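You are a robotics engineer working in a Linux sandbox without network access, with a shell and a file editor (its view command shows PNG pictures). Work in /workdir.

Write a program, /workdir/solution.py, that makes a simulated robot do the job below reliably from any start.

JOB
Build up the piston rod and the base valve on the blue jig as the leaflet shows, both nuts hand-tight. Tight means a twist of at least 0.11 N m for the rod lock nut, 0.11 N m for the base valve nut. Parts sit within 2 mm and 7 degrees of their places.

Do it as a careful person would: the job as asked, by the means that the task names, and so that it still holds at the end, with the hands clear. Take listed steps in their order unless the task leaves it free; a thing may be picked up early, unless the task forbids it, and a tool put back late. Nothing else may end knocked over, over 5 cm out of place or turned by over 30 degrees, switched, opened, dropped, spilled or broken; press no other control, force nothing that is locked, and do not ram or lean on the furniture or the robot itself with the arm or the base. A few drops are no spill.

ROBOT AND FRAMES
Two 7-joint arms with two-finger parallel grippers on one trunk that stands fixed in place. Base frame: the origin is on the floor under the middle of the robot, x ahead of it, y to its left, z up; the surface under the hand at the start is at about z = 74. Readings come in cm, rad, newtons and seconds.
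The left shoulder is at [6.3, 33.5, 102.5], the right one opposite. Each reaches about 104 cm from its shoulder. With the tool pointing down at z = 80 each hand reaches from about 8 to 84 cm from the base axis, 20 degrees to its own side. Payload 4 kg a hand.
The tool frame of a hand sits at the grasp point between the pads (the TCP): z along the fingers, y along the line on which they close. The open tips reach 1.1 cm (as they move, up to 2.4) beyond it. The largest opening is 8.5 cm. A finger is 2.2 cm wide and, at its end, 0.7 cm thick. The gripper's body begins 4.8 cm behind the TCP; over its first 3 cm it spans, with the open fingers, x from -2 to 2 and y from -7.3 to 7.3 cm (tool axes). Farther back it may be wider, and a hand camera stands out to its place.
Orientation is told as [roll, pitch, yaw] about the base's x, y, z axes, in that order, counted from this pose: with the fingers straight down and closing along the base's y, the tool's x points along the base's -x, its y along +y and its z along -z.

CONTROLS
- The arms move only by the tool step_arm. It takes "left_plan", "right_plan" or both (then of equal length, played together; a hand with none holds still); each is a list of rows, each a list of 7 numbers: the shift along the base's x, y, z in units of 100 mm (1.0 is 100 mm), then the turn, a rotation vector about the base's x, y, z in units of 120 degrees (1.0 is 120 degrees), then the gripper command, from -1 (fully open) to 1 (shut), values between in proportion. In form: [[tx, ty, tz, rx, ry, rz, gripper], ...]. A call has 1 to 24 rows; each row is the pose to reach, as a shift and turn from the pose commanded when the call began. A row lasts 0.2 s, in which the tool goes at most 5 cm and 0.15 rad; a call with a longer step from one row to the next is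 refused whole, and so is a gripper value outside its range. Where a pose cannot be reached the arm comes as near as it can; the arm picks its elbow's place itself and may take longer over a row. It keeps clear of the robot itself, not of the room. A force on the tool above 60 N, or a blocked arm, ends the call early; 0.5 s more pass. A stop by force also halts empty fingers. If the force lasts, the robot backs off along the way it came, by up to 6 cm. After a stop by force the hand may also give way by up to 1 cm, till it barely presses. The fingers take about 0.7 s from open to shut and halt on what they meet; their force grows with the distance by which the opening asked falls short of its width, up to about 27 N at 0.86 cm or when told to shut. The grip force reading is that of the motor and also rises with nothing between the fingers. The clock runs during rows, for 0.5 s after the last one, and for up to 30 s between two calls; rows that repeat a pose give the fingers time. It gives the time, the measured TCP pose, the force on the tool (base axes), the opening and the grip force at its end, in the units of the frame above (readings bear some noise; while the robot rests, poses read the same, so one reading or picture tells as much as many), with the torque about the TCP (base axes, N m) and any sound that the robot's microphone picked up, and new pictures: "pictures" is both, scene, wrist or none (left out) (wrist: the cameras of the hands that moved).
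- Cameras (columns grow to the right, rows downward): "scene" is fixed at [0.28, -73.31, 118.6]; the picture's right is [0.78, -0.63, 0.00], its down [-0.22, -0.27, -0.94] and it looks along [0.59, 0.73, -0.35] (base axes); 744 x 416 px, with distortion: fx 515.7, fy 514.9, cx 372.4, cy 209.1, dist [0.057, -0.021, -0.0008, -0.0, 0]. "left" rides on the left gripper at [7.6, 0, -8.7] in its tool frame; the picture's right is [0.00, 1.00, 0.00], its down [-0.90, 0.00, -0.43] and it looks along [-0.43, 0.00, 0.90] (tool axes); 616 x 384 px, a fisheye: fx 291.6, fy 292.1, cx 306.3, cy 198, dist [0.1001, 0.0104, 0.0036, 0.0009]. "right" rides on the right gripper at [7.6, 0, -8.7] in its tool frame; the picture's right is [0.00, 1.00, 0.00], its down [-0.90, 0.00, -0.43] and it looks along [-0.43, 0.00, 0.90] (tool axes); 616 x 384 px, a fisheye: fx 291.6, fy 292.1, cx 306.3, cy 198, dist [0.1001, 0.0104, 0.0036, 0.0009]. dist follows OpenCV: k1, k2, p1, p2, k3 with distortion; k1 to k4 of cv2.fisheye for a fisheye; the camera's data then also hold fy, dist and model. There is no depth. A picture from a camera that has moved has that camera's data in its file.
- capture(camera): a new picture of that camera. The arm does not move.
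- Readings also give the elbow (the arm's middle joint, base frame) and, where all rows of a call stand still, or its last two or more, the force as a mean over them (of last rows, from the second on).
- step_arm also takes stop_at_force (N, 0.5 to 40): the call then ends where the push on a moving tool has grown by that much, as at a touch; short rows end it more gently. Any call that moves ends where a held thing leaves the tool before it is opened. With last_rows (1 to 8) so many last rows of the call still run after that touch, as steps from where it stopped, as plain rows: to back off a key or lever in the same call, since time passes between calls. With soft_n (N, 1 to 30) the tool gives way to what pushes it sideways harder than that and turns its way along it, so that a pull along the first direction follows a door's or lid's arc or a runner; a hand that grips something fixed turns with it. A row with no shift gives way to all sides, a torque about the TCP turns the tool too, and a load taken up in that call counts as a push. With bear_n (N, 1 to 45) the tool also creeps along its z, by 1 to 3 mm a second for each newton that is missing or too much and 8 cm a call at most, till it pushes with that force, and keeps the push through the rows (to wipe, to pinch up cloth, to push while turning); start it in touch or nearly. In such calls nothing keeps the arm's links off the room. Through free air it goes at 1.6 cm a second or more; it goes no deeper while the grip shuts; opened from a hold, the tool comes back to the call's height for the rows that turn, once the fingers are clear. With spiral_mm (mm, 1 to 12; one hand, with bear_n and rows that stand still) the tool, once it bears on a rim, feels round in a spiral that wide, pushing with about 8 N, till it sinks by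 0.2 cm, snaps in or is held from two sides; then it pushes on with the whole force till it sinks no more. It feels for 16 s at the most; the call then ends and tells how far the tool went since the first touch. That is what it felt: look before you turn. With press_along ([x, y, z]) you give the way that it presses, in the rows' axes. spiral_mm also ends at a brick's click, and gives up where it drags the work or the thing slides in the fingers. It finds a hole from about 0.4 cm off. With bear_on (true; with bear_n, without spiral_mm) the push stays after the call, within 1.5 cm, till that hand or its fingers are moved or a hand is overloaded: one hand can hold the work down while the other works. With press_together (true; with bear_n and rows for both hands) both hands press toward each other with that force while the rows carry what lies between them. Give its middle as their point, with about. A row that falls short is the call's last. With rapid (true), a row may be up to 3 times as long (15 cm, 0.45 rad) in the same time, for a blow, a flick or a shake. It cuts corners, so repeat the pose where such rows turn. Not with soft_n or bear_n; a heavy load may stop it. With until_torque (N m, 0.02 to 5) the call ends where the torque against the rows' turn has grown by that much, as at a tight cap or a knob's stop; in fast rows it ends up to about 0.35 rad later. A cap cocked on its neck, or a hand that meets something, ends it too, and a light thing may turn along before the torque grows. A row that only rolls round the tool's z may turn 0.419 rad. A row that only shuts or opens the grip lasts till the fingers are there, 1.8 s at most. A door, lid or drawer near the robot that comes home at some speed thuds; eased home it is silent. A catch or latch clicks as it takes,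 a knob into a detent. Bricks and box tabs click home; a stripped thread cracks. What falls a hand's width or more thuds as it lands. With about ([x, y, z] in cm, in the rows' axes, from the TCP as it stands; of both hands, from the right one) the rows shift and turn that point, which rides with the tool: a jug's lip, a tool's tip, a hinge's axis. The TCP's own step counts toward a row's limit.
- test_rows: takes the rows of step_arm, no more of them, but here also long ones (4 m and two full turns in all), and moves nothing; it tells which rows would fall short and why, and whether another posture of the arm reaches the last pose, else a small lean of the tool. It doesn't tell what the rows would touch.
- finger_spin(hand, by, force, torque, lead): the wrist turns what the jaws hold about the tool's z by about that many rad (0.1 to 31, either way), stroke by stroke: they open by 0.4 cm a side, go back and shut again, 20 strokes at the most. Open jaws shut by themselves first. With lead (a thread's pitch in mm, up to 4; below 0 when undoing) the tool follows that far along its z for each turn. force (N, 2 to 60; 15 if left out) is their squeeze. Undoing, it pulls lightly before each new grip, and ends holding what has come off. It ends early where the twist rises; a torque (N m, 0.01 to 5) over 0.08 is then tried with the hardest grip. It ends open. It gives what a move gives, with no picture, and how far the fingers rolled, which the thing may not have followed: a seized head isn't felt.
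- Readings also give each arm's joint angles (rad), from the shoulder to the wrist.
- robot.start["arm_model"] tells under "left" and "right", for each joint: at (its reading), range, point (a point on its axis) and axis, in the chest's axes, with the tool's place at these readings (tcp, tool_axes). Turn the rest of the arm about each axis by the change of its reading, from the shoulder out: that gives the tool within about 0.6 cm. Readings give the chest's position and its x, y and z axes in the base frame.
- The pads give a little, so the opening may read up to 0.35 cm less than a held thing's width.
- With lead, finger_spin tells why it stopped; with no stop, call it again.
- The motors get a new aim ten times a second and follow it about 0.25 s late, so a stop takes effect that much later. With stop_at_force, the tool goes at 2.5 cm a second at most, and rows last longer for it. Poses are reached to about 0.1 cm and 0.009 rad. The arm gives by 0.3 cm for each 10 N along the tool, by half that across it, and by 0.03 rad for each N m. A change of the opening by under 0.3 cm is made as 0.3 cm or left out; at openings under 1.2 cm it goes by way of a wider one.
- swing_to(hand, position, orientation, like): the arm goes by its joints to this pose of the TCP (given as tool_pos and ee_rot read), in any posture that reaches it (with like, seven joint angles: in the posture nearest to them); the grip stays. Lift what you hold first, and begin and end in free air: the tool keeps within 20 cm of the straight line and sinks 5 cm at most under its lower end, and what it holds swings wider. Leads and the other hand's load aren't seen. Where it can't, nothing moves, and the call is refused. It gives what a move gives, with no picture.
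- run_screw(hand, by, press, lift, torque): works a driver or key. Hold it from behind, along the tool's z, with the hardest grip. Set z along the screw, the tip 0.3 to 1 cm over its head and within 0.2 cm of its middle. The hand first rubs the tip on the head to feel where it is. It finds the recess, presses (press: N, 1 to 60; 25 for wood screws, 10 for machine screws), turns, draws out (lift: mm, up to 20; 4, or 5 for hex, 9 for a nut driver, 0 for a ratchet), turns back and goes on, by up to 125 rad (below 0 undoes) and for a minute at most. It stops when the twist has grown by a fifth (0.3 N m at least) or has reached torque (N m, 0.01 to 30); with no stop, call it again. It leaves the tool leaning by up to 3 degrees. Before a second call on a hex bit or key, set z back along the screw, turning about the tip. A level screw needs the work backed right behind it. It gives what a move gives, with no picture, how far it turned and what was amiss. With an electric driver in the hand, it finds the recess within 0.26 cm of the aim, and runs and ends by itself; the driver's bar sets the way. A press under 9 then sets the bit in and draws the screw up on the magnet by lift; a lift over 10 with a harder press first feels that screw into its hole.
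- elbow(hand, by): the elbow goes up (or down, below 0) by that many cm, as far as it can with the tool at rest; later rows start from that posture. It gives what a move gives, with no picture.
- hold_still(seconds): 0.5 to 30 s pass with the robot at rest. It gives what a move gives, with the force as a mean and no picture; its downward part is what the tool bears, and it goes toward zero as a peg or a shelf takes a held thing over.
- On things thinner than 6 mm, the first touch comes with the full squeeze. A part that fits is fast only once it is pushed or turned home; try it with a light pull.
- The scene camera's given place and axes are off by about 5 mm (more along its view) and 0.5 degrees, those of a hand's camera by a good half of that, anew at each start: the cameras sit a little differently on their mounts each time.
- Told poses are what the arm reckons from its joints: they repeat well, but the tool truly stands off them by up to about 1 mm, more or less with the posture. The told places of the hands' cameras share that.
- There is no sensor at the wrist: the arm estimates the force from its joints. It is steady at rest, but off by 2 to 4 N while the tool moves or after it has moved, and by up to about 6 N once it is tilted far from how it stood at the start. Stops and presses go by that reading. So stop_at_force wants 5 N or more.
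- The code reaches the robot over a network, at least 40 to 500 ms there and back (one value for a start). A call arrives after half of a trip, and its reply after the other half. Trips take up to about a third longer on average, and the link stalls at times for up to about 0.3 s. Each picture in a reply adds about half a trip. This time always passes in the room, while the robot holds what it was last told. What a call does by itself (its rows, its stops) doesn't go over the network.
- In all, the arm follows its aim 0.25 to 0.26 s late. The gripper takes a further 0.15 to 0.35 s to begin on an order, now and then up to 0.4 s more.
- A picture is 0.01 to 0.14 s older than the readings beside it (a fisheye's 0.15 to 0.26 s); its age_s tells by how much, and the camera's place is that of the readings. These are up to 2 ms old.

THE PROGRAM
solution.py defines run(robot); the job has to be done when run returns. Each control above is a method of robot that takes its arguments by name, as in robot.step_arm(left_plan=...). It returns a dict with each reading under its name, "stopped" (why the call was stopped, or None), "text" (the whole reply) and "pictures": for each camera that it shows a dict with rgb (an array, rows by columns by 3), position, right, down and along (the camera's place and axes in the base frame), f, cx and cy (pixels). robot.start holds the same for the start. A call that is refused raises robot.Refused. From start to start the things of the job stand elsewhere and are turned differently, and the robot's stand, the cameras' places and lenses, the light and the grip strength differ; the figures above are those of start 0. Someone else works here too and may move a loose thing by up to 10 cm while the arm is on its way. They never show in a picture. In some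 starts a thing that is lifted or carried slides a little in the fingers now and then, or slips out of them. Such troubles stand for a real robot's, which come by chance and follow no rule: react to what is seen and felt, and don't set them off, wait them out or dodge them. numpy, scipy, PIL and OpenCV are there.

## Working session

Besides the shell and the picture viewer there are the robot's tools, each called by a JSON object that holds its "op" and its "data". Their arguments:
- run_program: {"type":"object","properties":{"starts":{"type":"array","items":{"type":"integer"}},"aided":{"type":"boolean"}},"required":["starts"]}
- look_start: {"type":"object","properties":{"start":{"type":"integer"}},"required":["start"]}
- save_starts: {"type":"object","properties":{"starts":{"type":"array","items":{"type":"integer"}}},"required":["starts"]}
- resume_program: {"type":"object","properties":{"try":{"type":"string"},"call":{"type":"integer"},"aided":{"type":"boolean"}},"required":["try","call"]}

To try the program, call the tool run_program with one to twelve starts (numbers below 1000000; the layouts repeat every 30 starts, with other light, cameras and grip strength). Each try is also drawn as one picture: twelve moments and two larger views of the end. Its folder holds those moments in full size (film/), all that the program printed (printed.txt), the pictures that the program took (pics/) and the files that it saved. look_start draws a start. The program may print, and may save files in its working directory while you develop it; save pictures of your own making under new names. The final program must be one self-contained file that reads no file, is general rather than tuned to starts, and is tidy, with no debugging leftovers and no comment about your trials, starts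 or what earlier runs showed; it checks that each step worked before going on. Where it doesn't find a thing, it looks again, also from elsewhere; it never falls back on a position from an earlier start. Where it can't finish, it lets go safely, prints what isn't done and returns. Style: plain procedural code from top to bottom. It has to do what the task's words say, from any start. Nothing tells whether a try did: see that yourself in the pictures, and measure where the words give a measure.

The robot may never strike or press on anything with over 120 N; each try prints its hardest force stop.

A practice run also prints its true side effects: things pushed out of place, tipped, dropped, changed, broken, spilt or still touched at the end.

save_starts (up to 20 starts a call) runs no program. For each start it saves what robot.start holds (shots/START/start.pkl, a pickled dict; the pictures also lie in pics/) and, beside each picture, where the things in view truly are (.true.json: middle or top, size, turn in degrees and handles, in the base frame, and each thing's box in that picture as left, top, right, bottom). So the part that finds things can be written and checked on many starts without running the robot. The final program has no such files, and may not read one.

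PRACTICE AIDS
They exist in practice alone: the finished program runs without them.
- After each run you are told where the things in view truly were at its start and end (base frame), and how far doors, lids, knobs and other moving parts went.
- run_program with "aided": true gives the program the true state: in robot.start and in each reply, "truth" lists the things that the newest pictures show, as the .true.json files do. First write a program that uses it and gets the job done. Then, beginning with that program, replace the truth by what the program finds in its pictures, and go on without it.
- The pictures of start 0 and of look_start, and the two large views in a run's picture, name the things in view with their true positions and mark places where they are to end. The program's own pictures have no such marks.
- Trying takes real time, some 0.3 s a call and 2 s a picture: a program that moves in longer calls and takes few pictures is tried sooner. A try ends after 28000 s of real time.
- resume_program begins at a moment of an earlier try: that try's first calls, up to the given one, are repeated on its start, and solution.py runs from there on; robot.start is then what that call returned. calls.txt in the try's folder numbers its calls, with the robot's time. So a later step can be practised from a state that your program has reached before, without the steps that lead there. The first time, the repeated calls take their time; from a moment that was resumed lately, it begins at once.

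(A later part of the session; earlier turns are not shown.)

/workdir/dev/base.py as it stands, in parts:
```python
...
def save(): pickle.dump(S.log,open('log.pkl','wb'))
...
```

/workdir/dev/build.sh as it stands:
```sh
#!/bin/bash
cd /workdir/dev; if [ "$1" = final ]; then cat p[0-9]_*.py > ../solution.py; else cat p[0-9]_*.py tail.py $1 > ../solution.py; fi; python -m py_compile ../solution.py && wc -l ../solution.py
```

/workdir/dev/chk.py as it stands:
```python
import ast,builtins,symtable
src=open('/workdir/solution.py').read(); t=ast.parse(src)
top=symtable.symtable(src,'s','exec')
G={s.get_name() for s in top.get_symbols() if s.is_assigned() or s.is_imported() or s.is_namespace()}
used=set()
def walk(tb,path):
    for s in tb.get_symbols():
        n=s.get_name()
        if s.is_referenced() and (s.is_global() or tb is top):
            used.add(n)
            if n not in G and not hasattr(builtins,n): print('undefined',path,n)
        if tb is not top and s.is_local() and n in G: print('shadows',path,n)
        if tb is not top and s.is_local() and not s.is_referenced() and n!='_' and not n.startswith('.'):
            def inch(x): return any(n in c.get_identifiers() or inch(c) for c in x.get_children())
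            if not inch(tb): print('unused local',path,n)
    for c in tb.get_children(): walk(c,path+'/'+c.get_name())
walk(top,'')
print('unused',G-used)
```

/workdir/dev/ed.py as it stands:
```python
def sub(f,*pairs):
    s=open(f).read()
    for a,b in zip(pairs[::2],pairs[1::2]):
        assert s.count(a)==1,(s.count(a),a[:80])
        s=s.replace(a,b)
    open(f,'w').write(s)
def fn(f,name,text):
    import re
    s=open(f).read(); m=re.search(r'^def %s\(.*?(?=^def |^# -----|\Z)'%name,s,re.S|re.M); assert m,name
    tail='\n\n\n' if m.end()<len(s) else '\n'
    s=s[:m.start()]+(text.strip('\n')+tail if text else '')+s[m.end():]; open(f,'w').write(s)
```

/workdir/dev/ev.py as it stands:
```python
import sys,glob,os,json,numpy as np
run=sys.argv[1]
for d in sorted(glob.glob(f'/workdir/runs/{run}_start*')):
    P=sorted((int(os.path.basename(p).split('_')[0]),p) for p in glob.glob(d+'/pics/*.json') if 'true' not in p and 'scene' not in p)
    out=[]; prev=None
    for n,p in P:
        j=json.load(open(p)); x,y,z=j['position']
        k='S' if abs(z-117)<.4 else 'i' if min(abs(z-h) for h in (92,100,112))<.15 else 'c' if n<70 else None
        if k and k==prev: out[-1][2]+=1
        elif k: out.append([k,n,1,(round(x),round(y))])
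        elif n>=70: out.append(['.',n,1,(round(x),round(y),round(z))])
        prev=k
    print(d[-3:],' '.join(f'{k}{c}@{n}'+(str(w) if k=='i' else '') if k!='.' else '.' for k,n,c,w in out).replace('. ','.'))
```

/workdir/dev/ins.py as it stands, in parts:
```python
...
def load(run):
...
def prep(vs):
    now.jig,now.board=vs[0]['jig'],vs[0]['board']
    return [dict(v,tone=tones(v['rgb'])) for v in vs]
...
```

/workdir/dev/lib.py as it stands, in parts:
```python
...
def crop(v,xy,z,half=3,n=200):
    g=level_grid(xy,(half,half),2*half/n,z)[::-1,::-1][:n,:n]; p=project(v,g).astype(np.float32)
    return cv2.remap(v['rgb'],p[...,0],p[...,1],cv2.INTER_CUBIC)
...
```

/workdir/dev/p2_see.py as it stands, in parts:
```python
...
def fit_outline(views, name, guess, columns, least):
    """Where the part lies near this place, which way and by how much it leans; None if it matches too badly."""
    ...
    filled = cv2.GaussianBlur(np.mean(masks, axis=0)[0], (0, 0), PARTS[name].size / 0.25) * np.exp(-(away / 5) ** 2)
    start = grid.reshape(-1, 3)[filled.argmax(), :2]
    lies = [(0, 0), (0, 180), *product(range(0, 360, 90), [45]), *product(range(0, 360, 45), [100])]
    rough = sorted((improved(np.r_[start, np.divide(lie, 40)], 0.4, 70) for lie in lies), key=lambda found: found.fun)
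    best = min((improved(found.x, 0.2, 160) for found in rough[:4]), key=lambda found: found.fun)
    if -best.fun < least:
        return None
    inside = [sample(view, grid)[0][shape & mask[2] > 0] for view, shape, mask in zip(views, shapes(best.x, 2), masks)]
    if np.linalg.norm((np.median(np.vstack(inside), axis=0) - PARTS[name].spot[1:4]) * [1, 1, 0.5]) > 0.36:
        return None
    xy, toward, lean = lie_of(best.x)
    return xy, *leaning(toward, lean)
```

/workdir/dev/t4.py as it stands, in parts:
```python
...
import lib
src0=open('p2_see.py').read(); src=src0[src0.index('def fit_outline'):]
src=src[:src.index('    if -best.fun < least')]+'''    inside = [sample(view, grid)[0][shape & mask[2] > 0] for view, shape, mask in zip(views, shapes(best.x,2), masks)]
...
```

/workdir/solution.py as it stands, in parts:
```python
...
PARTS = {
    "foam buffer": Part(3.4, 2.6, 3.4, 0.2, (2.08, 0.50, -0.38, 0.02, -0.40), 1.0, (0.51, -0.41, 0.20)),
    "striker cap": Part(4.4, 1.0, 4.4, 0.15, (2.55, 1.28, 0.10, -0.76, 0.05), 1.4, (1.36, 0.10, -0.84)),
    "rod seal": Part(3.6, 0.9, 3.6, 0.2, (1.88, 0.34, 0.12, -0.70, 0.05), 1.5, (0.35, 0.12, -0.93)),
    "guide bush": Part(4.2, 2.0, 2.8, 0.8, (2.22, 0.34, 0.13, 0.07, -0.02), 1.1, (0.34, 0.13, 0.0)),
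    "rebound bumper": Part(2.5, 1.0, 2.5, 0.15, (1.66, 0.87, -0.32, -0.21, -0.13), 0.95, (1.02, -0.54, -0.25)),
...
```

```bash
cd /workdir/dev; cat > /tmp/ed1.py <<'E'
import sys; sys.path.insert(0,'/workdir/dev')
from ed import *
sub('p2_see.py','''    if np.linalg.norm((np.median(np.vstack(inside), axis=0) - PARTS[name].spot[1:4]) * [1, 1, 0.5]) > 0.36:
''','''    off_colour = np.linalg.norm((np.median(np.vstack(inside), axis=0) - PARTS[name].spot[1:4]) * [1, 1, 0.5])
    may_show_band = name == "banded piston" and -best.fun > 0.62
    if off_colour > (0.5 if may_show_band else 0.36):
''')
E
python /tmp/ed1.py; ./build.sh final; python chk.py | grep -v "unused local"; awk 'length>120{print FILENAME": "FNR}' ../solution.py; grep -n "_t(\|print(" ../solution.py; cat > /tmp/t2.py <<'E'
import sys; sys.path.insert(0,'/workdir/dev')
from ins import *
for st,k,vs in load('047'):
    if (st,k) in [('465',163),('465',282),('467',225)]:
        name,g,_=vs[0]['target']; print(st,k,fit_outline(prep(vs),name,g,vs[0]['cols'],.54))
E
python /tmp/t2.py; mkdir -p bak8; cp p?_*.py bak8/; cp ../solution.py bak8/solution_048.py
```

```text
1539 ../solution.py
unused {'run'}
1537:        print("Not fitted: " + ", ".join(step[0] for step in now.todo))
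1539:        print("All parts are fitted and both nuts are tight.")
465 163 (array([66.83,  1.52]), np.float64(-68.22548199008168), np.float64(91.07662207315514))
465 282 None
467 225 (array([53.15, -0.72]), np.float64(8.156581913020574), np.float64(91.92722688528102))
```

{"op": "run_program", "data": {"starts": [470,471,472,473,474,475,476,477,478,491]}}

```text
start 470: the program ran to its end; ended at 1923 s after 877 calls; force stops 0; side effects: none; picture: runs/048_start470/film.png
truly, at the start (base frame, cm): foam buffer middle [41.3, 31.3, 75.3], turned -26.0 degrees; striker cap middle [48.7, 1.3, 74.5], turned -83.0 degrees; rod seal middle [71.5, 21.0, 74.4], turned -12.0 degrees; guide bush middle [59.0, 27.6, 75.0], turned -84.0 degrees; rebound bumper middle [79.1, 27.5, 74.5], turned -113.0 degrees; top-out spring middle [73.7, -6.7, 75.3], turned -51.0 degrees; spring collar middle [60.0, 16.5, 74.4], turned -92.0 degrees; stop plate middle [66.4, -30.1, 76.1], turned -83.0 degrees; small valve disc middle [65.0, -19.0, 76.0], turned -83.0 degrees; large valve disc middle [70.6, -18.3, 76.0], turned -83.0 degrees; banded piston middle [48.6, -6.0, 74.7], turned 100.0 degrees; large valve disc middle [71.2, -23.8, 76.0], turned -83.0 degrees; small valve disc middle [65.7, -24.5, 76.0], turned -83.0 degrees; spacer sleeve middle [49.5, 10.7, 74.5], turned -137.0 degrees; valve body middle [53.4, -25.5, 74.5], turned -138.0 degrees; large valve disc middle [71.9, -29.4, 76.0], turned -83.0 degrees
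truly, at the end (base frame, cm): foam buffer middle [60.0, 7.5, 79.5], turned -49.0 degrees; striker cap middle [60.0, 7.5, 81.3], turned -100.0 degrees; rod seal middle [60.0, 7.5, 82.2], turned -43.0 degrees; guide bush middle [60.0, 7.5, 83.7], turned -134.0 degrees; rebound bumper middle [60.0, 7.5, 85.2], turned -139.0 degrees; top-out spring middle [60.0, 7.5, 86.9], turned -77.0 degrees; spring collar middle [60.0, 7.5, 88.6], turned -33.0 degrees; small valve disc middle [60.0, 7.5, 92.5], turned -162.0 degrees; banded piston middle [60.0, 7.5, 91.4], turned 103.0 degrees; large valve disc middle [60.0, 7.5, 92.3], turned -75.0 degrees; spacer sleeve middle [60.0, 7.5, 93.2], turned -155.0 degrees; valve body middle [60.1, -2.5, 78.9], turned -164.0 degrees; large valve disc middle [60.0, -2.5, 79.6], turned -67.0 degrees; cone spring middle [60.1, -2.5, 80.3], turned -47.0 degrees; valve bolt middle [60.0, -2.5, 79.7], turned -32.0 degrees; rod lock nut middle [60.0, 7.5, 94.3], turned -114.0 degrees
All parts are fitted and both nuts are tight.

start 471: the program ran to its end; ended at 1958 s after 887 calls; force stops 0; side effects: none; picture: runs/048_start471/film.png
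truly, at the start (base frame, cm): foam buffer middle [64.0, 10.0, 75.3], turned -91.0 degrees; striker cap middle [51.7, 27.8, 74.5], turned 25.0 degrees; rod seal middle [48.9, 9.6, 74.4], turned -99.0 degrees; guide bush middle [68.6, -13.5, 75.0], turned 0.0 degrees; rebound bumper middle [74.5, -2.6, 74.5], turned 60.0 degrees; top-out spring middle [79.1, 14.2, 75.3], turned -8.0 degrees; spring collar middle [53.1, 1.1, 74.4], turned 136.0 degrees; stop plate middle [66.7, -42.1, 76.1], turned -90.0 degrees; small valve disc middle [66.7, -30.9, 76.0], turned -90.0 degrees; large valve disc middle [72.3, -30.9, 76.0], turned -90.0 degrees; banded piston middle [46.3, -14.5, 74.7], turned -11.0 degrees; large valve disc middle [72.3, -36.5, 76.0], turned -90.0 degrees; small valve disc middle [66.7, -36.5, 76.0], turned -90.0 degrees; spacer sleeve middle [55.7, -35.9, 74.5], turned -24.0 degrees; valve body middle [50.9, -5.2, 74.5], turned -153.0 degrees; large valve disc middle [72.3, -42.1, 76.0], turned -90.0 degrees
truly, at the end (base frame, cm): foam buffer middle [60.0, -7.5, 79.5], turned -108.0 degrees; striker cap middle [60.0, -7.5, 81.3], turned 7.0 degrees; rod seal middle [60.0, -7.5, 82.2], turned -105.0 degrees; guide bush middle [60.0, -7.5, 83.7], turned -16.0 degrees; rebound bumper middle [60.0, -7.5, 85.2], turned 35.0 degrees; top-out spring middle [60.0, -7.6, 86.9], turned -36.0 degrees; spring collar middle [60.0, -7.5, 88.6], turned 139.0 degrees; stop plate middle [60.0, -7.5, 89.9], turned -60.0 degrees; large valve disc middle [60.0, -7.5, 90.6], turned -44.0 degrees; banded piston middle [60.0, -7.5, 91.4], turned 3.0 degrees; large valve disc middle [60.1, -7.5, 92.3], turned -45.0 degrees; spacer sleeve middle [60.1, -7.5, 93.2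], turned 41.0 degrees; valve body middle [60.0, -17.5, 78.9], turned -118.0 degrees; large valve disc middle [60.0, -17.5, 79.6], turned -54.0 degrees; cone spring middle [60.0, -17.6, 80.3], turned 60.0 degrees; valve bolt middle [60.0, -17.5, 79.7], turned 25.0 degrees
All parts are fitted and both nuts are tight.

start 472: the program ran to its end; ended at 1703 s after 802 calls; force stops 0; side effects: none; picture: runs/048_start472/film.png
truly, at the start (base frame, cm): foam buffer middle [56.2, -0.3, 75.3], turned 28.0 degrees; striker cap middle [91.9, 28.7, 74.5], turned -83.0 degrees; rod seal middle [49.6, 3.3, 74.4], turned 107.0 degrees; guide bush middle [69.6, 37.5, 75.0], turned 149.0 degrees; rebound bumper middle [44.1, 28.6, 74.5], turned 57.0 degrees; top-out spring middle [83.7, 18.4, 75.3], turned 9.0 degrees; spring collar middle [79.5, 9.8, 74.4], turned 75.0 degrees; stop plate middle [71.1, -30.2, 76.1], turned -59.0 degrees; small valve disc middle [65.4, -20.6, 76.0], turned -59.0 degrees; large valve disc middle [70.2, -17.7, 76.0], turned -59.0 degrees; banded piston middle [50.0, -6.8, 74.7], turned 35.0 degrees; large valve disc middle [73.1, -22.5, 76.0], turned -59.0 degrees; small valve disc middle [68.3, -25.4, 76.0], turned -59.0 degrees; spacer sleeve middle [52.2, -20.5, 74.5], turned 63.0 degrees; valve body middle [73.9, -38.7, 74.5], turned 71.0 degrees; large valve disc middle [76.0, -27.3, 76.0], turned -59.0 degrees
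truly, at the end (base frame, cm): foam buffer middle [65.0, 2.5, 79.5], turned 27.0 degrees; striker cap middle [65.0, 2.6, 81.3], turned -107.0 degrees; rod seal middle [65.0, 2.5, 82.2], turned 85.0 degrees; guide bush middle [65.0, 2.5, 83.7], turned 118.0 degrees; rebound bumper middle [65.0, 2.5, 85.2], turned 28.0 degrees; top-out spring middle [65.0, 2.5, 86.9], turned -13.0 degrees; spring collar middle [65.0, 2.5, 88.6], turned 65.0 degrees; stop plate middle [65.0, 2.5, 89.9], turned -47.0 degrees; banded piston middle [65.0, 2.5, 91.4], turned 45.0 degrees; large valve disc middle [65.0, 2.5, 92.3], turned -44.0 degrees; small valve disc middle [65.0, 2.5, 92.6], turned -58.0 degrees; spacer sleeve middle [65.0, 2.5, 93.2], turned 108.0 degrees; valve body middle [65.1, -7.5, 78.9], turned 88.0 degrees; large valve disc middle [65.0, -7.5, 79.6], turned -91.0 degrees; cone spring middle [65.0, -7.5, 80.3], turned -50.0 degrees; valve bolt middle [65.0, -7.5, 79.7], turned 145.0 degrees
All parts are fitted and both nuts are tight.

start 473: the program ran to its end; ended at 1664 s after 805 calls; force stops 0; side effects: none; picture: runs/048_start473/film.png
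truly, at the start (base frame, cm): foam buffer middle [51.8, 10.3, 75.3], turned 149.0 degrees; striker cap middle [78.5, 25.3, 74.5], turned 70.0 degrees; rod seal middle [54.4, 42.1, 74.4], turned 117.0 degrees; guide bush middle [52.8, 28.5, 75.0], turned -175.0 degrees; rebound bumper middle [72.6, -2.9, 74.5], turned -121.0 degrees; top-out spring middle [67.7, -1.0, 75.3], turned 90.0 degrees; spring collar middle [71.0, 12.3, 74.4], turned -18.0 degrees; stop plate middle [66.2, -33.4, 76.1], turned -92.0 degrees; small valve disc middle [66.7, -22.2, 76.0], turned -92.0 degrees; large valve disc middle [72.2, -22.4, 76.0], turned -92.0 degrees; banded piston middle [75.6, 3.6, 74.7], turned 79.0 degrees; large valve disc middle [72.0, -28.0, 76.0], turned -92.0 degrees; small valve disc middle [66.4, -27.8, 76.0], turned -92.0 degrees; spacer sleeve middle [44.9, -9.1, 74.5], turned -137.0 degrees; valve body middle [62.5, -41.9, 74.5], turned 178.0 degrees; large valve disc middle [71.8, -33.6, 76.0], turned -92.0 degrees
truly, at the end (base frame, cm): foam buffer middle [60.0, 2.5, 79.5], turned 179.0 degrees; striker cap middle [60.0, 2.5, 81.3], turned 47.0 degrees; rod seal middle [60.0, 2.5, 82.2], turned 117.0 degrees; guide bush middle [60.0, 2.5, 83.7], turned 127.0 degrees; rebound bumper middle [60.0, 2.5, 85.2], turned -104.0 degrees; top-out spring middle [59.9, 2.6, 86.9], turned 59.0 degrees; spring collar middle [60.0, 2.5, 88.6], turned -27.0 degrees; stop plate middle [60.0, 2.5, 89.9], turned -75.0 degrees; large valve disc middle [60.0, 2.5, 92.3], turned -80.0 degrees; banded piston middle [60.0, 2.6, 91.4], turned 75.0 degrees; large valve disc middle [60.0, -7.5, 79.6], turned -79.0 degrees; valve body middle [60.0, -7.5, 78.9], turned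 -154.0 degrees; cone spring middle [60.0, -7.6, 80.3], turned 159.0 degrees; valve bolt middle [60.0, -7.5, 79.7], turned 145.0 degrees; rod lock nut middle [60.0, 2.5, 94.3], turned 39.0 degrees; base valve nut middle [60.0, -7.5, 81.4], turned 178.0 degrees
All parts are fitted and both nuts are tight.

start 474: the program ran to its end; ended at 1742 s after 816 calls; force stops 0; side effects: none; picture: runs/048_start474/film.png
truly, at the start (base frame, cm): foam buffer middle [50.0, 14.4, 75.3], turned -174.0 degrees; striker cap middle [86.9, 42.4, 74.5], turned -10.0 degrees; rod seal middle [85.8, 20.0, 74.4], turned 13.0 degrees; guide bush middle [65.7, 26.5, 75.0], turned -26.0 degrees; rebound bumper middle [70.4, 36.0, 74.5], turned 137.0 degrees; top-out spring middle [78.2, 28.9, 75.3], turned 83.0 degrees; spring collar middle [55.9, 39.6, 74.4], turned 94.0 degrees; stop plate middle [68.3, -21.7, 76.1], turned -95.0 degrees; small valve disc middle [69.3, -10.5, 76.0], turned -95.0 degrees; large valve disc middle [74.9, -11.0, 76.0], turned -95.0 degrees; banded piston middle [77.9, 4.9, 74.7], turned 110.0 degrees; large valve disc middle [74.4, -16.6, 76.0], turned -95.0 degrees; small valve disc middle [68.8, -16.1, 76.0], turned -95.0 degrees; spacer sleeve middle [58.9, -32.6, 74.5], turned 84.0 degrees; valve body middle [54.1, 2.2, 74.5], turned -35.0 degrees; large valve disc middle [73.9, -22.2, 76.0], turned -95.0 degrees
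truly, at the end (base frame, cm): foam buffer middle [65.0, 12.5, 79.5], turned -176.0 degrees; striker cap middle [65.0, 12.5, 81.3], turned -35.0 degrees; rod seal middle [64.9, 12.5, 82.2], turned 29.0 degrees; guide bush middle [65.0, 12.5, 83.7], turned -35.0 degrees; rebound bumper middle [65.0, 12.6, 85.2], turned 114.0 degrees; top-out spring middle [64.9, 12.5, 86.9], turned 61.0 degrees; spring collar middle [65.0, 12.6, 88.6], turned 106.0 degrees; stop plate middle [65.0, 12.5, 89.9], turned -62.0 degrees; banded piston middle [65.0, 12.5, 91.4], turned 142.0 degrees; large valve disc middle [65.0, 2.6, 79.6], turned -74.0 degrees; spacer sleeve middle [65.1, 12.5, 93.2], turned 89.0 degrees; valve body middle [65.0, 2.5, 78.9], turned -51.0 degrees; large valve disc middle [65.0, 12.5, 92.3], turned -69.0 degrees; cone spring middle [65.0, 2.5, 80.3], turned -66.0 degrees; valve bolt middle [65.0, 2.5, 79.7], turned 146.0 degrees; rod lock nut middle [65.0, 12.5, 94.3], turned -23.0 degrees
All parts are fitted and both nuts are tight.

start 475: the program ran to its end; ended at 1772 s after 800 calls; force stops 0; side effects: none; picture: runs/048_start475/film.png
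truly, at the start (base frame, cm): foam buffer middle [59.4, 31.5, 75.3], turned 109.0 degrees; striker cap middle [72.1, 26.7, 74.5], turned -105.0 degrees; rod seal middle [37.0, 12.7, 74.4], turned 60.0 degrees; guide bush middle [50.8, 35.8, 75.0], turned 146.0 degrees; rebound bumper middle [43.0, 16.8, 74.5], turned -93.0 degrees; top-out spring middle [63.0, 39.9, 75.3], turned -94.0 degrees; spring collar middle [73.3, 41.2, 74.4], turned 32.0 degrees; stop plate middle [61.6, -33.4, 76.1], turned -91.0 degrees; small valve disc middle [61.7, -22.2, 76.0], turned -91.0 degrees; large valve disc middle [67.3, -22.3, 76.0], turned -91.0 degrees; banded piston middle [56.8, -12.1, 74.7], turned 25.0 degrees; large valve disc middle [67.2, -27.9, 76.0], turned -91.0 degrees; small valve disc middle [61.6, -27.8, 76.0], turned -91.0 degrees; spacer sleeve middle [50.5, 6.2, 74.5], turned -15.0 degrees; valve body middle [49.5, -12.1, 74.5], turned 91.0 degrees; large valve disc middle [67.2, -33.5, 76.0], turned -91.0 degrees
truly, at the end (base frame, cm): foam buffer middle [60.0, 7.5, 79.5], turned 99.0 degrees; striker cap middle [60.0, 7.6, 81.3], turned -127.0 degrees; rod seal middle [60.0, 7.5, 82.2], turned 58.0 degrees; guide bush middle [60.0, 7.5, 83.7], turned 125.0 degrees; rebound bumper middle [60.0, 7.5, 85.2], turned -101.0 degrees; large valve disc middle [60.0, -2.4, 79.6], turned -42.0 degrees; banded piston middle [60.0, 7.5, 91.4], turned 24.0 degrees; large valve disc middle [60.0, 7.6, 92.3], turned -72.0 degrees; spacer sleeve middle [60.0, 7.6, 93.2], turned -16.0 degrees; valve body middle [60.0, -2.5, 78.9], turned 128.0 degrees; cone spring middle [60.0, -2.4, 80.3], turned 175.0 degrees; valve bolt middle [60.0, -2.5, 79.7], turned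 -155.0 degrees; rod lock nut middle [60.0, 7.5, 94.3], turned -16.0 degrees; base valve nut middle [60.0, -2.5, 81.4], turned -135.0 degrees
All parts are fitted and both nuts are tight.

start 476: the program ran to its end; ended at 1817 s after 864 calls; force stops 0; side effects: none; picture: runs/048_start476/film.png
truly, at the start (base frame, cm): foam buffer middle [61.9, 33.5, 75.3], turned 79.0 degrees; striker cap middle [69.8, -1.6, 74.5], turned -97.0 degrees; rod seal middle [66.3, 10.6, 74.4], turned -34.0 degrees; guide bush middle [83.7, 10.7, 75.0], turned -36.0 degrees; rebound bumper middle [47.1, -11.6, 74.5], turned 129.0 degrees; top-out spring middle [73.5, 29.5, 75.3], turned -129.0 degrees; spring collar middle [39.3, 9.2, 74.4], turned 17.0 degrees; stop plate middle [60.6, -38.7, 76.1], turned -120.0 degrees; small valve disc middle [66.2, -29.0, 76.0], turned -120.0 degrees; large valve disc middle [71.0, -31.8, 76.0], turned -120.0 degrees; banded piston middle [73.6, -14.7, 74.7], turned -168.0 degrees; large valve disc middle [68.2, -36.6, 76.0], turned -120.0 degrees; small valve disc middle [63.4, -33.8, 76.0], turned -120.0 degrees; spacer sleeve middle [38.8, -22.7, 74.5], turned -112.0 degrees; valve body middle [50.6, -46.6, 74.5], turned 68.0 degrees; large valve disc middle [65.5, -41.5, 76.0], turned -120.0 degrees
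truly, at the end (base frame, cm): foam buffer middle [60.0, -2.5, 79.5], turned 59.0 degrees; striker cap middle [60.0, -2.5, 81.3], turned -44.0 degrees; rod seal middle [60.0, -2.5, 82.2], turned -44.0 degrees; guide bush middle [60.0, -2.5, 83.7], turned -45.0 degrees; rebound bumper middle [60.0, -2.4, 85.2], turned 166.0 degrees; top-out spring middle [60.0, -2.5, 86.9], turned -162.0 degrees; spring collar middle [60.0, -2.5, 88.6], turned 15.0 degrees; stop plate middle [60.0, -2.5, 89.9], turned -72.0 degrees; large valve disc middle [60.0, -12.5, 79.6], turned -131.0 degrees; banded piston middle [60.0, -2.4, 91.4], turned -141.0 degrees; spacer sleeve middle [60.0, -2.4, 93.2], turned -82.0 degrees; valve body middle [60.0, -12.5, 78.9], turned 43.0 degrees; large valve disc middle [60.0, -2.5, 90.6], turned -79.0 degrees; cone spring middle [60.0, -12.5, 80.3], turned -98.0 degrees; valve bolt middle [60.0, -12.5, 79.7], turned -93.0 degrees; rod lock nut middle [60.0, -2.5, 94.3], turned 28.0 degrees
All parts are fitted and both nuts are tight.

start 477: the program ran to its end; ended at 1587 s after 802 calls; force stops 0; side effects: none; picture: runs/048_start477/film.png
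truly, at the start (base frame, cm): foam buffer middle [56.0, 27.8, 75.3], turned -159.0 degrees; striker cap middle [55.6, -10.6, 74.5], turned 94.0 degrees; rod seal middle [52.7, -19.8, 74.4], turned -148.0 degrees; guide bush middle [53.2, 4.3, 75.0], turned -52.0 degrees; rebound bumper middle [76.1, -1.0, 74.5], turned -11.0 degrees; top-out spring middle [79.2, -11.7, 75.3], turned 74.0 degrees; spring collar middle [66.2, 8.3, 74.4], turned -96.0 degrees; stop plate middle [71.6, -37.9, 76.1], turned -79.0 degrees; small valve disc middle [69.3, -26.9, 76.0], turned -79.0 degrees; large valve disc middle [74.8, -25.8, 76.0], turned -79.0 degrees; banded piston middle [42.1, -21.7, 74.7], turned -108.0 degrees; large valve disc middle [75.9, -31.3, 76.0], turned -79.0 degrees; small valve disc middle [70.4, -32.4, 76.0], turned -79.0 degrees; spacer sleeve middle [53.7, -42.6, 74.5], turned 136.0 degrees; valve body middle [73.2, -49.5, 74.5], turned -77.0 degrees; large valve disc middle [77.0, -36.8, 76.0], turned -79.0 degrees
truly, at the end (base frame, cm): foam buffer middle [64.9, -7.5, 79.5], turned 152.0 degrees; striker cap middle [65.0, -7.5, 81.3], turned 70.0 degrees; rod seal middle [65.0, -7.5, 82.2], turned -112.0 degrees; guide bush middle [65.0, -7.5, 83.7], turned -71.0 degrees; rebound bumper middle [65.0, -7.5, 85.2], turned 1.0 degrees; top-out spring middle [65.0, -7.5, 86.9], turned 86.0 degrees; spring collar middle [65.0, -7.5, 88.6], turned -105.0 degrees; stop plate middle [65.0, -7.5, 89.9], turned -71.0 degrees; banded piston middle [65.0, -7.5, 91.4], turned -77.0 degrees; large valve disc middle [65.0, -17.5, 79.6], turned -85.0 degrees; small valve disc middle [65.0, -7.5, 92.6], turned -70.0 degrees; spacer sleeve middle [65.0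, -7.5, 93.2], turned -154.0 degrees; valve body middle [65.0, -17.5, 78.9], turned -64.0 degrees; large valve disc middle [65.0, -7.5, 92.3], turned -86.0 degrees; cone spring middle [65.0, -17.5, 80.3], turned -142.0 degrees; valve bolt middle [65.0, -17.5, 79.7], turned -155.0 degrees
All parts are fitted and both nuts are tight.

start 478: the program ran to its end; ended at 2367 s after 1085 calls; force stops 0; side effects: none; picture: runs/048_start478/film.png
truly, at the start (base frame, cm): foam buffer middle [44.1, 16.0, 75.3], turned 28.0 degrees; striker cap middle [77.7, 33.4, 74.5], turned -118.0 degrees; rod seal middle [71.4, 26.1, 74.4], turned 44.0 degrees; guide bush middle [72.0, 45.7, 75.0], turned -26.0 degrees; rebound bumper middle [71.8, 17.8, 74.5], turned -14.0 degrees; top-out spring middle [67.9, 7.6, 75.3], turned 127.0 degrees; spring collar middle [37.9, 35.4, 74.4], turned -115.0 degrees; stop plate middle [59.7, -20.3, 76.1], turned -89.0 degrees; small valve disc middle [59.4, -9.1, 76.0], turned -89.0 degrees; large valve disc middle [65.0, -8.9, 76.0], turned -89.0 degrees; banded piston middle [57.5, -30.3, 74.7], turned -58.0 degrees; large valve disc middle [65.1, -14.5, 76.0], turned -89.0 degrees; small valve disc middle [59.5, -14.7, 76.0], turned -89.0 degrees; spacer sleeve middle [50.4, -2.1, 74.5], turned -143.0 degrees; valve body middle [63.8, -0.8, 74.5], turned 177.0 degrees; large valve disc middle [65.3, -20.1, 76.0], turned -89.0 degrees
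truly, at the end (base frame, cm): foam buffer middle [60.0, 17.5, 79.5], turned 28.0 degrees; striker cap middle [60.0, 17.5, 81.3], turned -131.0 degrees; rod seal middle [60.0, 17.5, 82.2], turned 33.0 degrees; guide bush middle [60.0, 17.5, 83.7], turned -61.0 degrees; rebound bumper middle [60.0, 17.5, 85.2], turned 35.0 degrees; top-out spring middle [59.9, 17.4, 86.9], turned 112.0 degrees; spring collar middle [60.0, 17.5, 88.6], turned -134.0 degrees; stop plate middle [60.0, 17.5, 89.9], turned -79.0 degrees; large valve disc middle [60.0, 7.5, 79.6], turned -53.0 degrees; banded piston middle [60.0, 17.5, 91.4], turned 11.0 degrees; large valve disc middle [60.0, 17.5, 92.3], turned -64.0 degrees; spacer sleeve middle [60.0, 17.5, 93.2], turned -102.0 degrees; valve body middle [60.0, 7.5, 78.9], turned 121.0 degrees; cone spring middle [60.0, 7.6, 80.3], turned 69.0 degrees; valve bolt middle [60.0, 7.5, 79.7], turned -155.0 degrees; rod lock nut middle [60.0, 17.5, 94.3], turned 11.0 degrees
All parts are fitted and both nuts are tight.

start 491: the program ran to its end; ended at 1747 s after 942 calls; force stops 0; side effects: none; picture: runs/048_start491/film.png
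truly, at the start (base frame, cm): foam buffer middle [72.7, 39.1, 75.3], turned -139.0 degrees; striker cap middle [61.5, 20.0, 74.5], turned -8.0 degrees; rod seal middle [82.0, 34.6, 74.4], turned 42.0 degrees; guide bush middle [50.6, 22.1, 75.0], turned -120.0 degrees; rebound bumper middle [75.3, 22.5, 74.5], turned -3.0 degrees; top-out spring middle [75.5, 47.7, 75.3], turned -173.0 degrees; spring collar middle [55.4, -2.4, 74.4], turned -59.0 degrees; stop plate middle [67.8, -28.5, 76.1], turned -98.0 degrees; small valve disc middle [69.4, -17.4, 76.0], turned -98.0 degrees; large valve disc middle [75.0, -18.2, 76.0], turned -98.0 degrees; banded piston middle [58.2, -10.5, 74.7], turned 34.0 degrees; large valve disc middle [74.2, -23.7, 76.0], turned -98.0 degrees; small valve disc middle [68.6, -22.9, 76.0], turned -98.0 degrees; spacer sleeve middle [82.8, -9.7, 74.5], turned 17.0 degrees; valve body middle [53.4, -20.8, 74.5], turned -162.0 degrees; large valve disc middle [73.4, -29.3, 76.0], turned -98.0 degrees
truly, at the end (base frame, cm): foam buffer middle [70.0, 7.5, 79.5], turned -175.0 degrees; striker cap middle [70.0, 7.5, 81.3], turned -6.0 degrees; rod seal middle [70.0, 7.5, 82.2], turned 21.0 degrees; guide bush middle [70.0, 7.5, 83.7], turned -136.0 degrees; rebound bumper middle [70.0, 7.6, 85.2], turned -11.0 degrees; top-out spring middle [70.0, 7.6, 86.9], turned 156.0 degrees; spring collar middle [70.0, 7.6, 88.6], turned -36.0 degrees; stop plate middle [70.0, 7.5, 89.9], turned -77.0 degrees; large valve disc middle [70.0, -2.4, 79.6], turned -48.0 degrees; banded piston middle [70.0, 7.5, 91.4], turned 32.0 degrees; large valve disc middle [70.0, 7.5, 92.3], turned -79.0 degrees; spacer sleeve middle [70.0, 7.5, 93.2],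 turned 22.0 degrees; valve body middle [70.0, -2.5, 78.9], turned 173.0 degrees; cone spring middle [70.0, -2.4, 80.3], turned 156.0 degrees; valve bolt middle [70.0, -2.5, 79.7], turned -95.0 degrees; rod lock nut middle [70.0, 7.5, 94.3], turned -150.0 degrees
All parts are fitted and both nuts are tight.
```

```bash
cd /workdir/dev; cmp ../solution.py bak8/solution_048.py && echo same; cat fin.py; python fin.py 048; python ev.py 048
```

```text
same
import sys,glob,os,re
from PIL import Image, ImageDraw
run=sys.argv[1]
ds=sorted(glob.glob(f'/workdir/runs/{run}_start*'))
W,H=440,300
M=Image.new('RGB',(W*4,H*((len(ds)+3)//4)))
for k,d in enumerate(ds):
    f=sorted(glob.glob(d+'/film/*.png'))[-1]; im=Image.open(f).convert('RGB'); w,h=im.size
    im=im.crop((int(.2*w),int(.28*h),int(.9*w),h)).resize((W,H),Image.LANCZOS)
    ImageDraw.Draw(im).text((4,4),d[-3:],fill='yellow'); M.paste(im,(k%4*W,k//4*H))
M.save('/tmp/fin_scene.png')
W,H=300,260
M=Image.new('RGB',(W*5,H*2*((len(ds)+4)//5)))
for k,d in enumerate(ds):
    P=sorted((int(os.path.basename(p).split('_')[0]),p) for p in glob.glob(d+'/pics/*.png'))
    ends=[P[i] for i in range(1,len(P)) if P[i][0]-P[i-1][0]>70]
    print(d[-3:],[e[0] for e in ends],P[-1][0],len(P))
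    for j,(n,p) in enumerate(ends[-2:]):
        im=Image.open(p).convert('RGB').crop((206,60,406,233)).resize((W,H),Image.LANCZOS)
        ImageDraw.Draw(im).text((4,4),f'{d[-3:]} {n}',fill='yellow'); M.paste(im,(k%5*W,(k//5*2+j)*H))
M.save('/tmp/fin_nuts.png')
470 [645, 943] 943 126
471 [664, 953] 953 125
472 [583, 865] 865 105
473 [580, 869] 869 108
474 [583, 880] 880 107
475 [580, 863] 863 103
476 [595, 929] 929 127
477 [583, 865] 865 104
478 [880, 1155] 1155 174
491 [720, 1008] 1008 107
470 c2@0 S12@6 c9@42 ...................i1@224(55, 11) ......................S12@399 i3@430(47, 8) .i1@442(55, 13) ...........................................
471 c2@0 S12@6 c10@41 ......................i10@220(70, 4) ..i1@283(56, -4) .................................................................
472 c2@0 S12@6 c10@41 .................i1@222(60, 0) ..............................................................
473 c2@0 S12@6 c10@40 .................i1@214(55, 5) .........................................................i1@703(66, -4) .......
474 c2@0 S12@6 c10@41 ................i1@219(59, 15) .................................................................
475 c2@0 S12@6 c10@41 ..................i1@220(55, 4) ...........................................................
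476 c2@0 S12@6 c10@41 ....................i1@232(55, -5) .................................S12@600 i5@630(66, 57) ...............................
477 S1@0 c1@0 S12@6 c8@41 ...................i1@221(60, -5) .............................................................
478 c2@0 S12@6 c10@41 .....i5@94(45, 16) S12@116 i5@149(47, 25) ......i4@221(78, 34) .i4@248(78, 34) .i4@275(79, 34) .i4@302(79, 34) .i4@329(80, 34) .i5@356(74, 38) .i5@385(74, 38) .i5@415(75, 38) ...........i1@525(54, 20) ..............................................................
491 c2@0 S12@6 c9@41 ................i1@213(64, 10) ..................................................................
```

View /tmp/fin_scene.png

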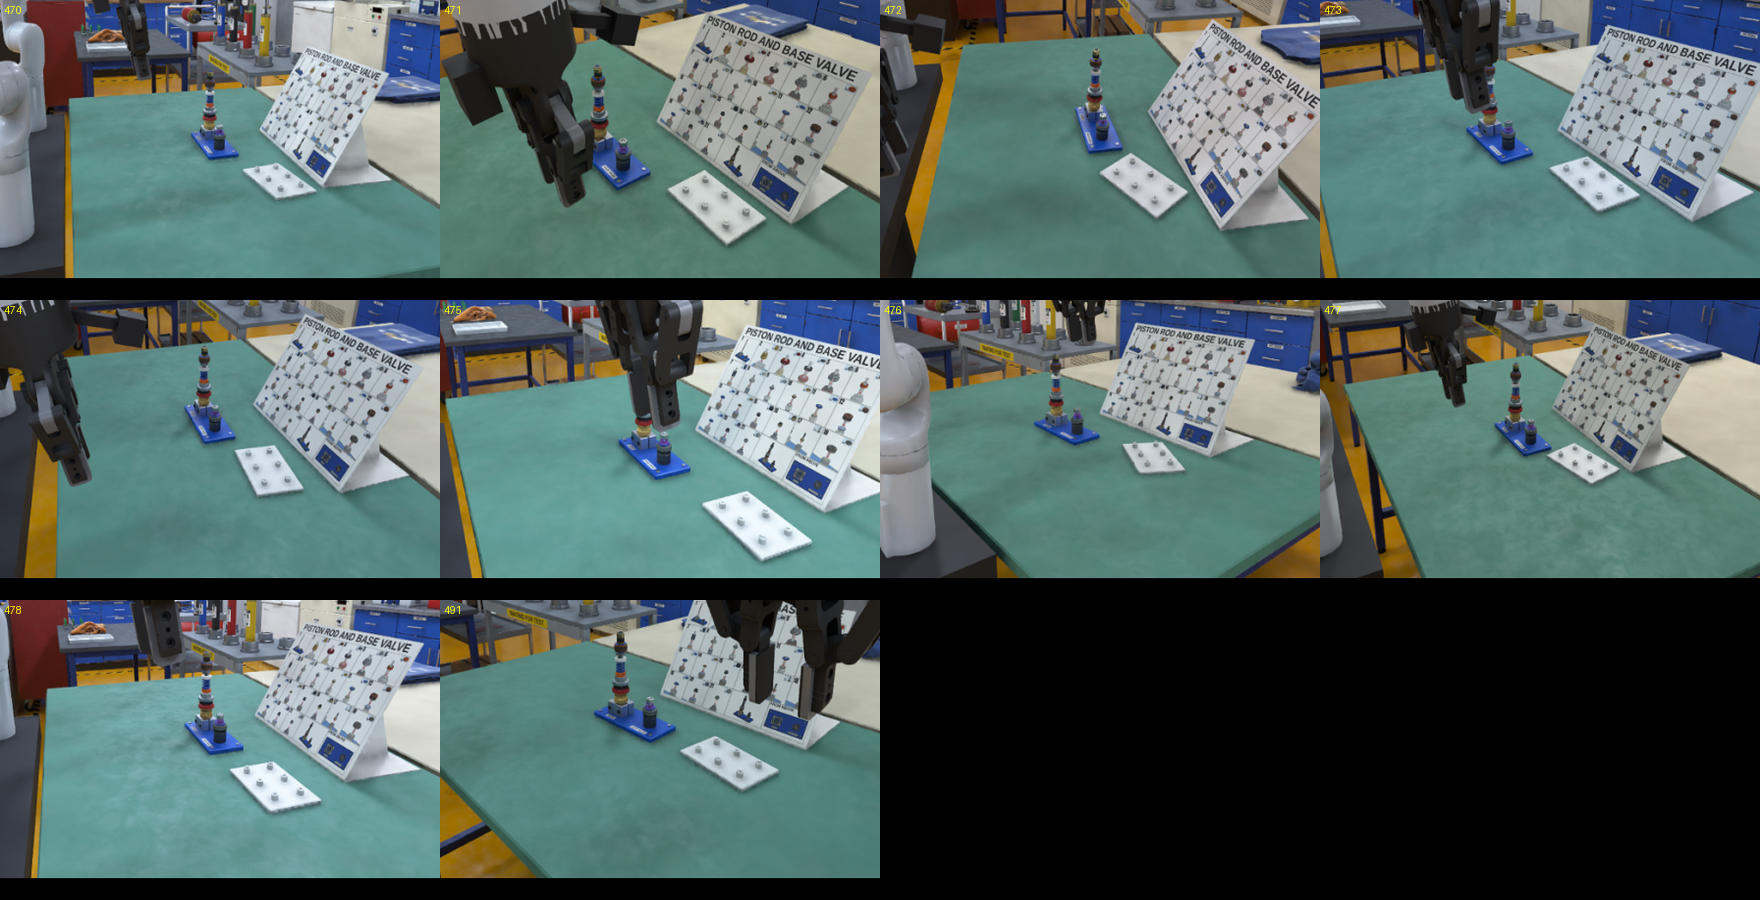

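View /tmp/fin_nuts.png

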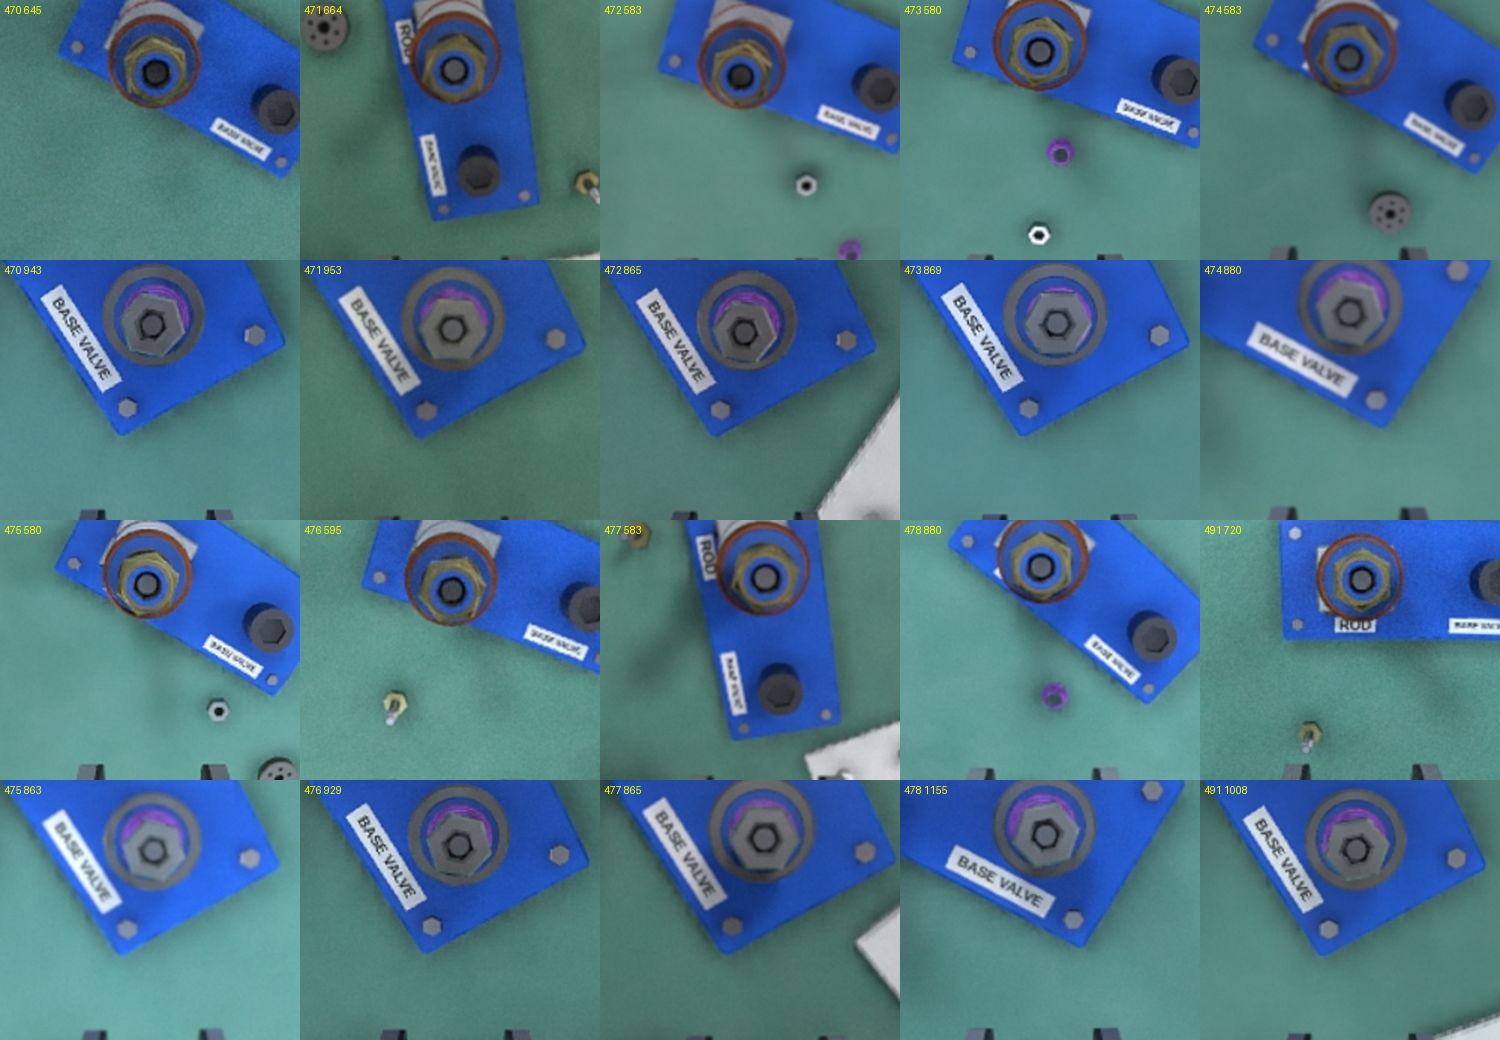

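```bash
cd /workdir/dev; cat ev2.py | head -30; for s in 470 471 476 478; do echo $s $(ls ../runs/048_start$s/pics/*.png | sed 's/.*\///; s/_\(.\).*/\1/' | sort -n | tr '\n' ' ' | cut -c1-900 | cut -d' ' -f25-125); done; grep -il "thud" ../runs/048_*/calls.txt; head -c 400 ../runs/048_start478/calls.txt; grep -c bear_n ../runs/048_*/calls.txt
```

```text
import sys,glob,os,json,numpy as np
from PIL import Image, ImageDraw
run=sys.argv[1]; rows=[]
for d in sorted(glob.glob(f'/workdir/runs/{run}_start*')):
    P=sorted((int(os.path.basename(p).split('_')[0]),p) for p in glob.glob(d+'/pics/*.json') if 'true' not in p and 'scene' not in p)
    K=[]
    for n,p in P:
        z=json.load(open(p))['position'][2]
        K.append('c' if n<70 else 'S' if abs(z-117)<.4 else 'i' if min(abs(z-h) for h in (92,100,112))<.15 else '.')
    s=''.join(K); import re
    for m in re.finditer(r'S{6,}i*|i{3,}',s):
        a,b=m.span(); first=next((k for k in range(a,b) if s[k]=='i'),min(b,len(P)-1))
        rows.append([(d[-3:],s[k],*P[k]) for k in (a-2,a-1,first)])
W,H=250,200; C=2
M=Image.new('RGB',((W*3+20)*C,H*((len(rows)+C-1)//C)))
for r,row in enumerate(rows):
    for c,(st,k,n,p) in enumerate(row):
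        j=json.load(open(p)); im=Image.open(p[:-4]+'png').convert('RGB').crop((156,50,456,290)).resize((W,H),Image.LANCZOS)
        ImageDraw.Draw(im).text((4,4),f'{st} {k} {n} {np.round(j["position"]).astype(int)}',fill='yellow'); M.paste(im,((r%C)*(W*3+20)+c*W,r//C*H))
M.save('/tmp/ev.png'); print(len(rows))
470 070l 076r 079r 084r 094r 107r 112r 121r 134r 140l 142l 147l 156l 173l 178l 187l 199l 203l 212l 224l 229l 238l 250l 254l 263l 275l 280r 289r 297r 302r 310r 319r 324l 332l 341l 345l 354l 362l 366l 375l 383l 388l 399l 401l 403l 405l 408l 410l 414r 416r 418r 420r 422r 424r 430l 433l 436l 439l 442l 449r 457r 465r 470r 478r 486r 491l 494l 498l 502l 510l 645l 650r 652r 656r 660r 668r 677r 681r 685r 687r 691r 699r 708r 712r 720r 728r 732r 734r 738r 751r 753r 754r 760r 763r 767r 771r 786r 788r 792r 796r 804r
471 069l 076r 078r 083r 093r 109r 114r 124r 137r 141r 151r 163r 168r 170r 172r 174r 179r 187r 200r 205l 208l 210l 214l 220l 223l 226l 229l 232l 239l 242l 246l 249l 252l 258l 266l 283l 287l 296l 307l 312l 320l 332l 337r 346r 354r 358r 367r 375r 380r 388r 396r 402l 410l 419l 424r 432r 441r 445r 453r 462r 466r 474r 487r 492l 496l 512r 514r 518r 523r 531r 664r 668r 672r 677r 679r 683r 691r 708r 712r 716r 718r 722r 730r 738r 743r 751r 759r 763r 765r 769r 778r 781r 782r 788r 791r 795r 797r 801r 805r 813r 953r
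476 069l 074l 076l 081l 092l 110l 115l 124l 137l 142l 151l 168l 173l 182l 194l 200r 202r 204r 206r 211r 220r 232r 238l 246l 258l 264r 272r 288r 293r 301r 310r 314r 322r 331r 335r 344r 352r 357r 365r 373r 378r 386r 394r 399r 407r 415r 421l 429l 437l 442l 444l 448l 452l 460l 595l 600l 602l 604l 606l 608l 610l 614r 616r 618r 620r 622r 624r 630l 633l 636l 639l 642l 648r 650r 654r 659r 661r 665r 673r 681r 685r 690r 692r 696r 704r 712r 716r 725r 733r 737r 739r 743r 755r 757r 758r 764r 768r 772r 774r 778r 782r
478 069l 076r 078r 080r 083r 088r 094r 098r 101r 105r 108r 116l 118l 120l 122l 125l 127l 132r 134r 137r 139r 141r 143r 149l 152l 156l 159l 162l 169r 179r 195r 201l 203l 208l 221l 224l 227l 231l 236l 248l 251l 255l 258l 263l 275l 278l 282l 285l 290l 302l 305l 309l 312l 317l 329l 332l 335l 338l 344l 356l 359l 362l 365l 368l 374l 385l 388l 392l 395l 398l 403l 415l 418l 421l 424l 427l 433l 441l 453l 457l 465l 477l 481l 489l 501l 505l 513l 525l 529l 531l 535l 543l 555l 560r 568r 580r 584r 592r 600r 605r 613r
1 5.6 s swing_to
2 12.8 s swing_to
3 13.7 s step_arm
4 14.8 s step_arm
5 16.9 s step_arm
6 17.9 s step_arm
7 20.8 s step_arm
8 22.0 s step_arm
9 25.0 s step_arm
10 26.7 s step_arm
11 29.0 s step_arm
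12 30.0 s step_arm
13 32.1 s step_arm
14 33.1 s step_arm
15 39.5 s swing_to
16 41.9 s swing_to
17 42.9 s step_arm
18 43.9 s step_arm
19 46.5 s step_arm
20 48.3 s step_arm
21 51.2 s step_arm
22 52.9 s s../runs/048_start470/calls.txt:0
../runs/048_start471/calls.txt:0
../runs/048_start472/calls.txt:0
../runs/048_start473/calls.txt:0
../runs/048_start474/calls.txt:0
../runs/048_start475/calls.txt:0
../runs/048_start476/calls.txt:0
../runs/048_start477/calls.txt:0
../runs/048_start478/calls.txt:0
../runs/048_start491/calls.txt:0
```

```bash
cd /workdir/dev; cat > mo2.py <<'E'
# mo2.py RUN start:n ... -> /tmp/mo.png (wide crops)
import sys,glob,json,numpy as np
from PIL import Image, ImageDraw
A=[a.split(':') for a in sys.argv[2:]]; W,H,C=250,200,6
M=Image.new('RGB',(W*C,H*((len(A)+C-1)//C)))
for k,(s,n) in enumerate(A):
    p=[p for p in glob.glob(f'/workdir/runs/{sys.argv[1]}_start{s}/pics/{int(n):03d}_*.png') if 'scene' not in p][0]; j=json.load(open(p[:-3]+'json'))
    im=Image.open(p).convert('RGB').crop((156,50,456,290)).resize((W,H),Image.LANCZOS)
    ImageDraw.Draw(im).text((4,4),f'{s} {n} {np.round(j["position"]).astype(int)}',fill='yellow'); M.paste(im,(k%C*W,k//C*H))
M.save('/tmp/mo.png')
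E
python mo2.py 048 470:375 470:383 470:388 470:430 470:449 470:457 471:200 471:214 471:220 471:239 471:252 471:258 476:448 476:452 476:460 476:595 476:630 476:650 478:88 478:94 478:149 478:169 478:179 478:208 478:221 478:248 478:275 478:302 478:329 478:356 478:385 478:415 478:433 478:441 478:453 478:457
```

```text
(no output)
```

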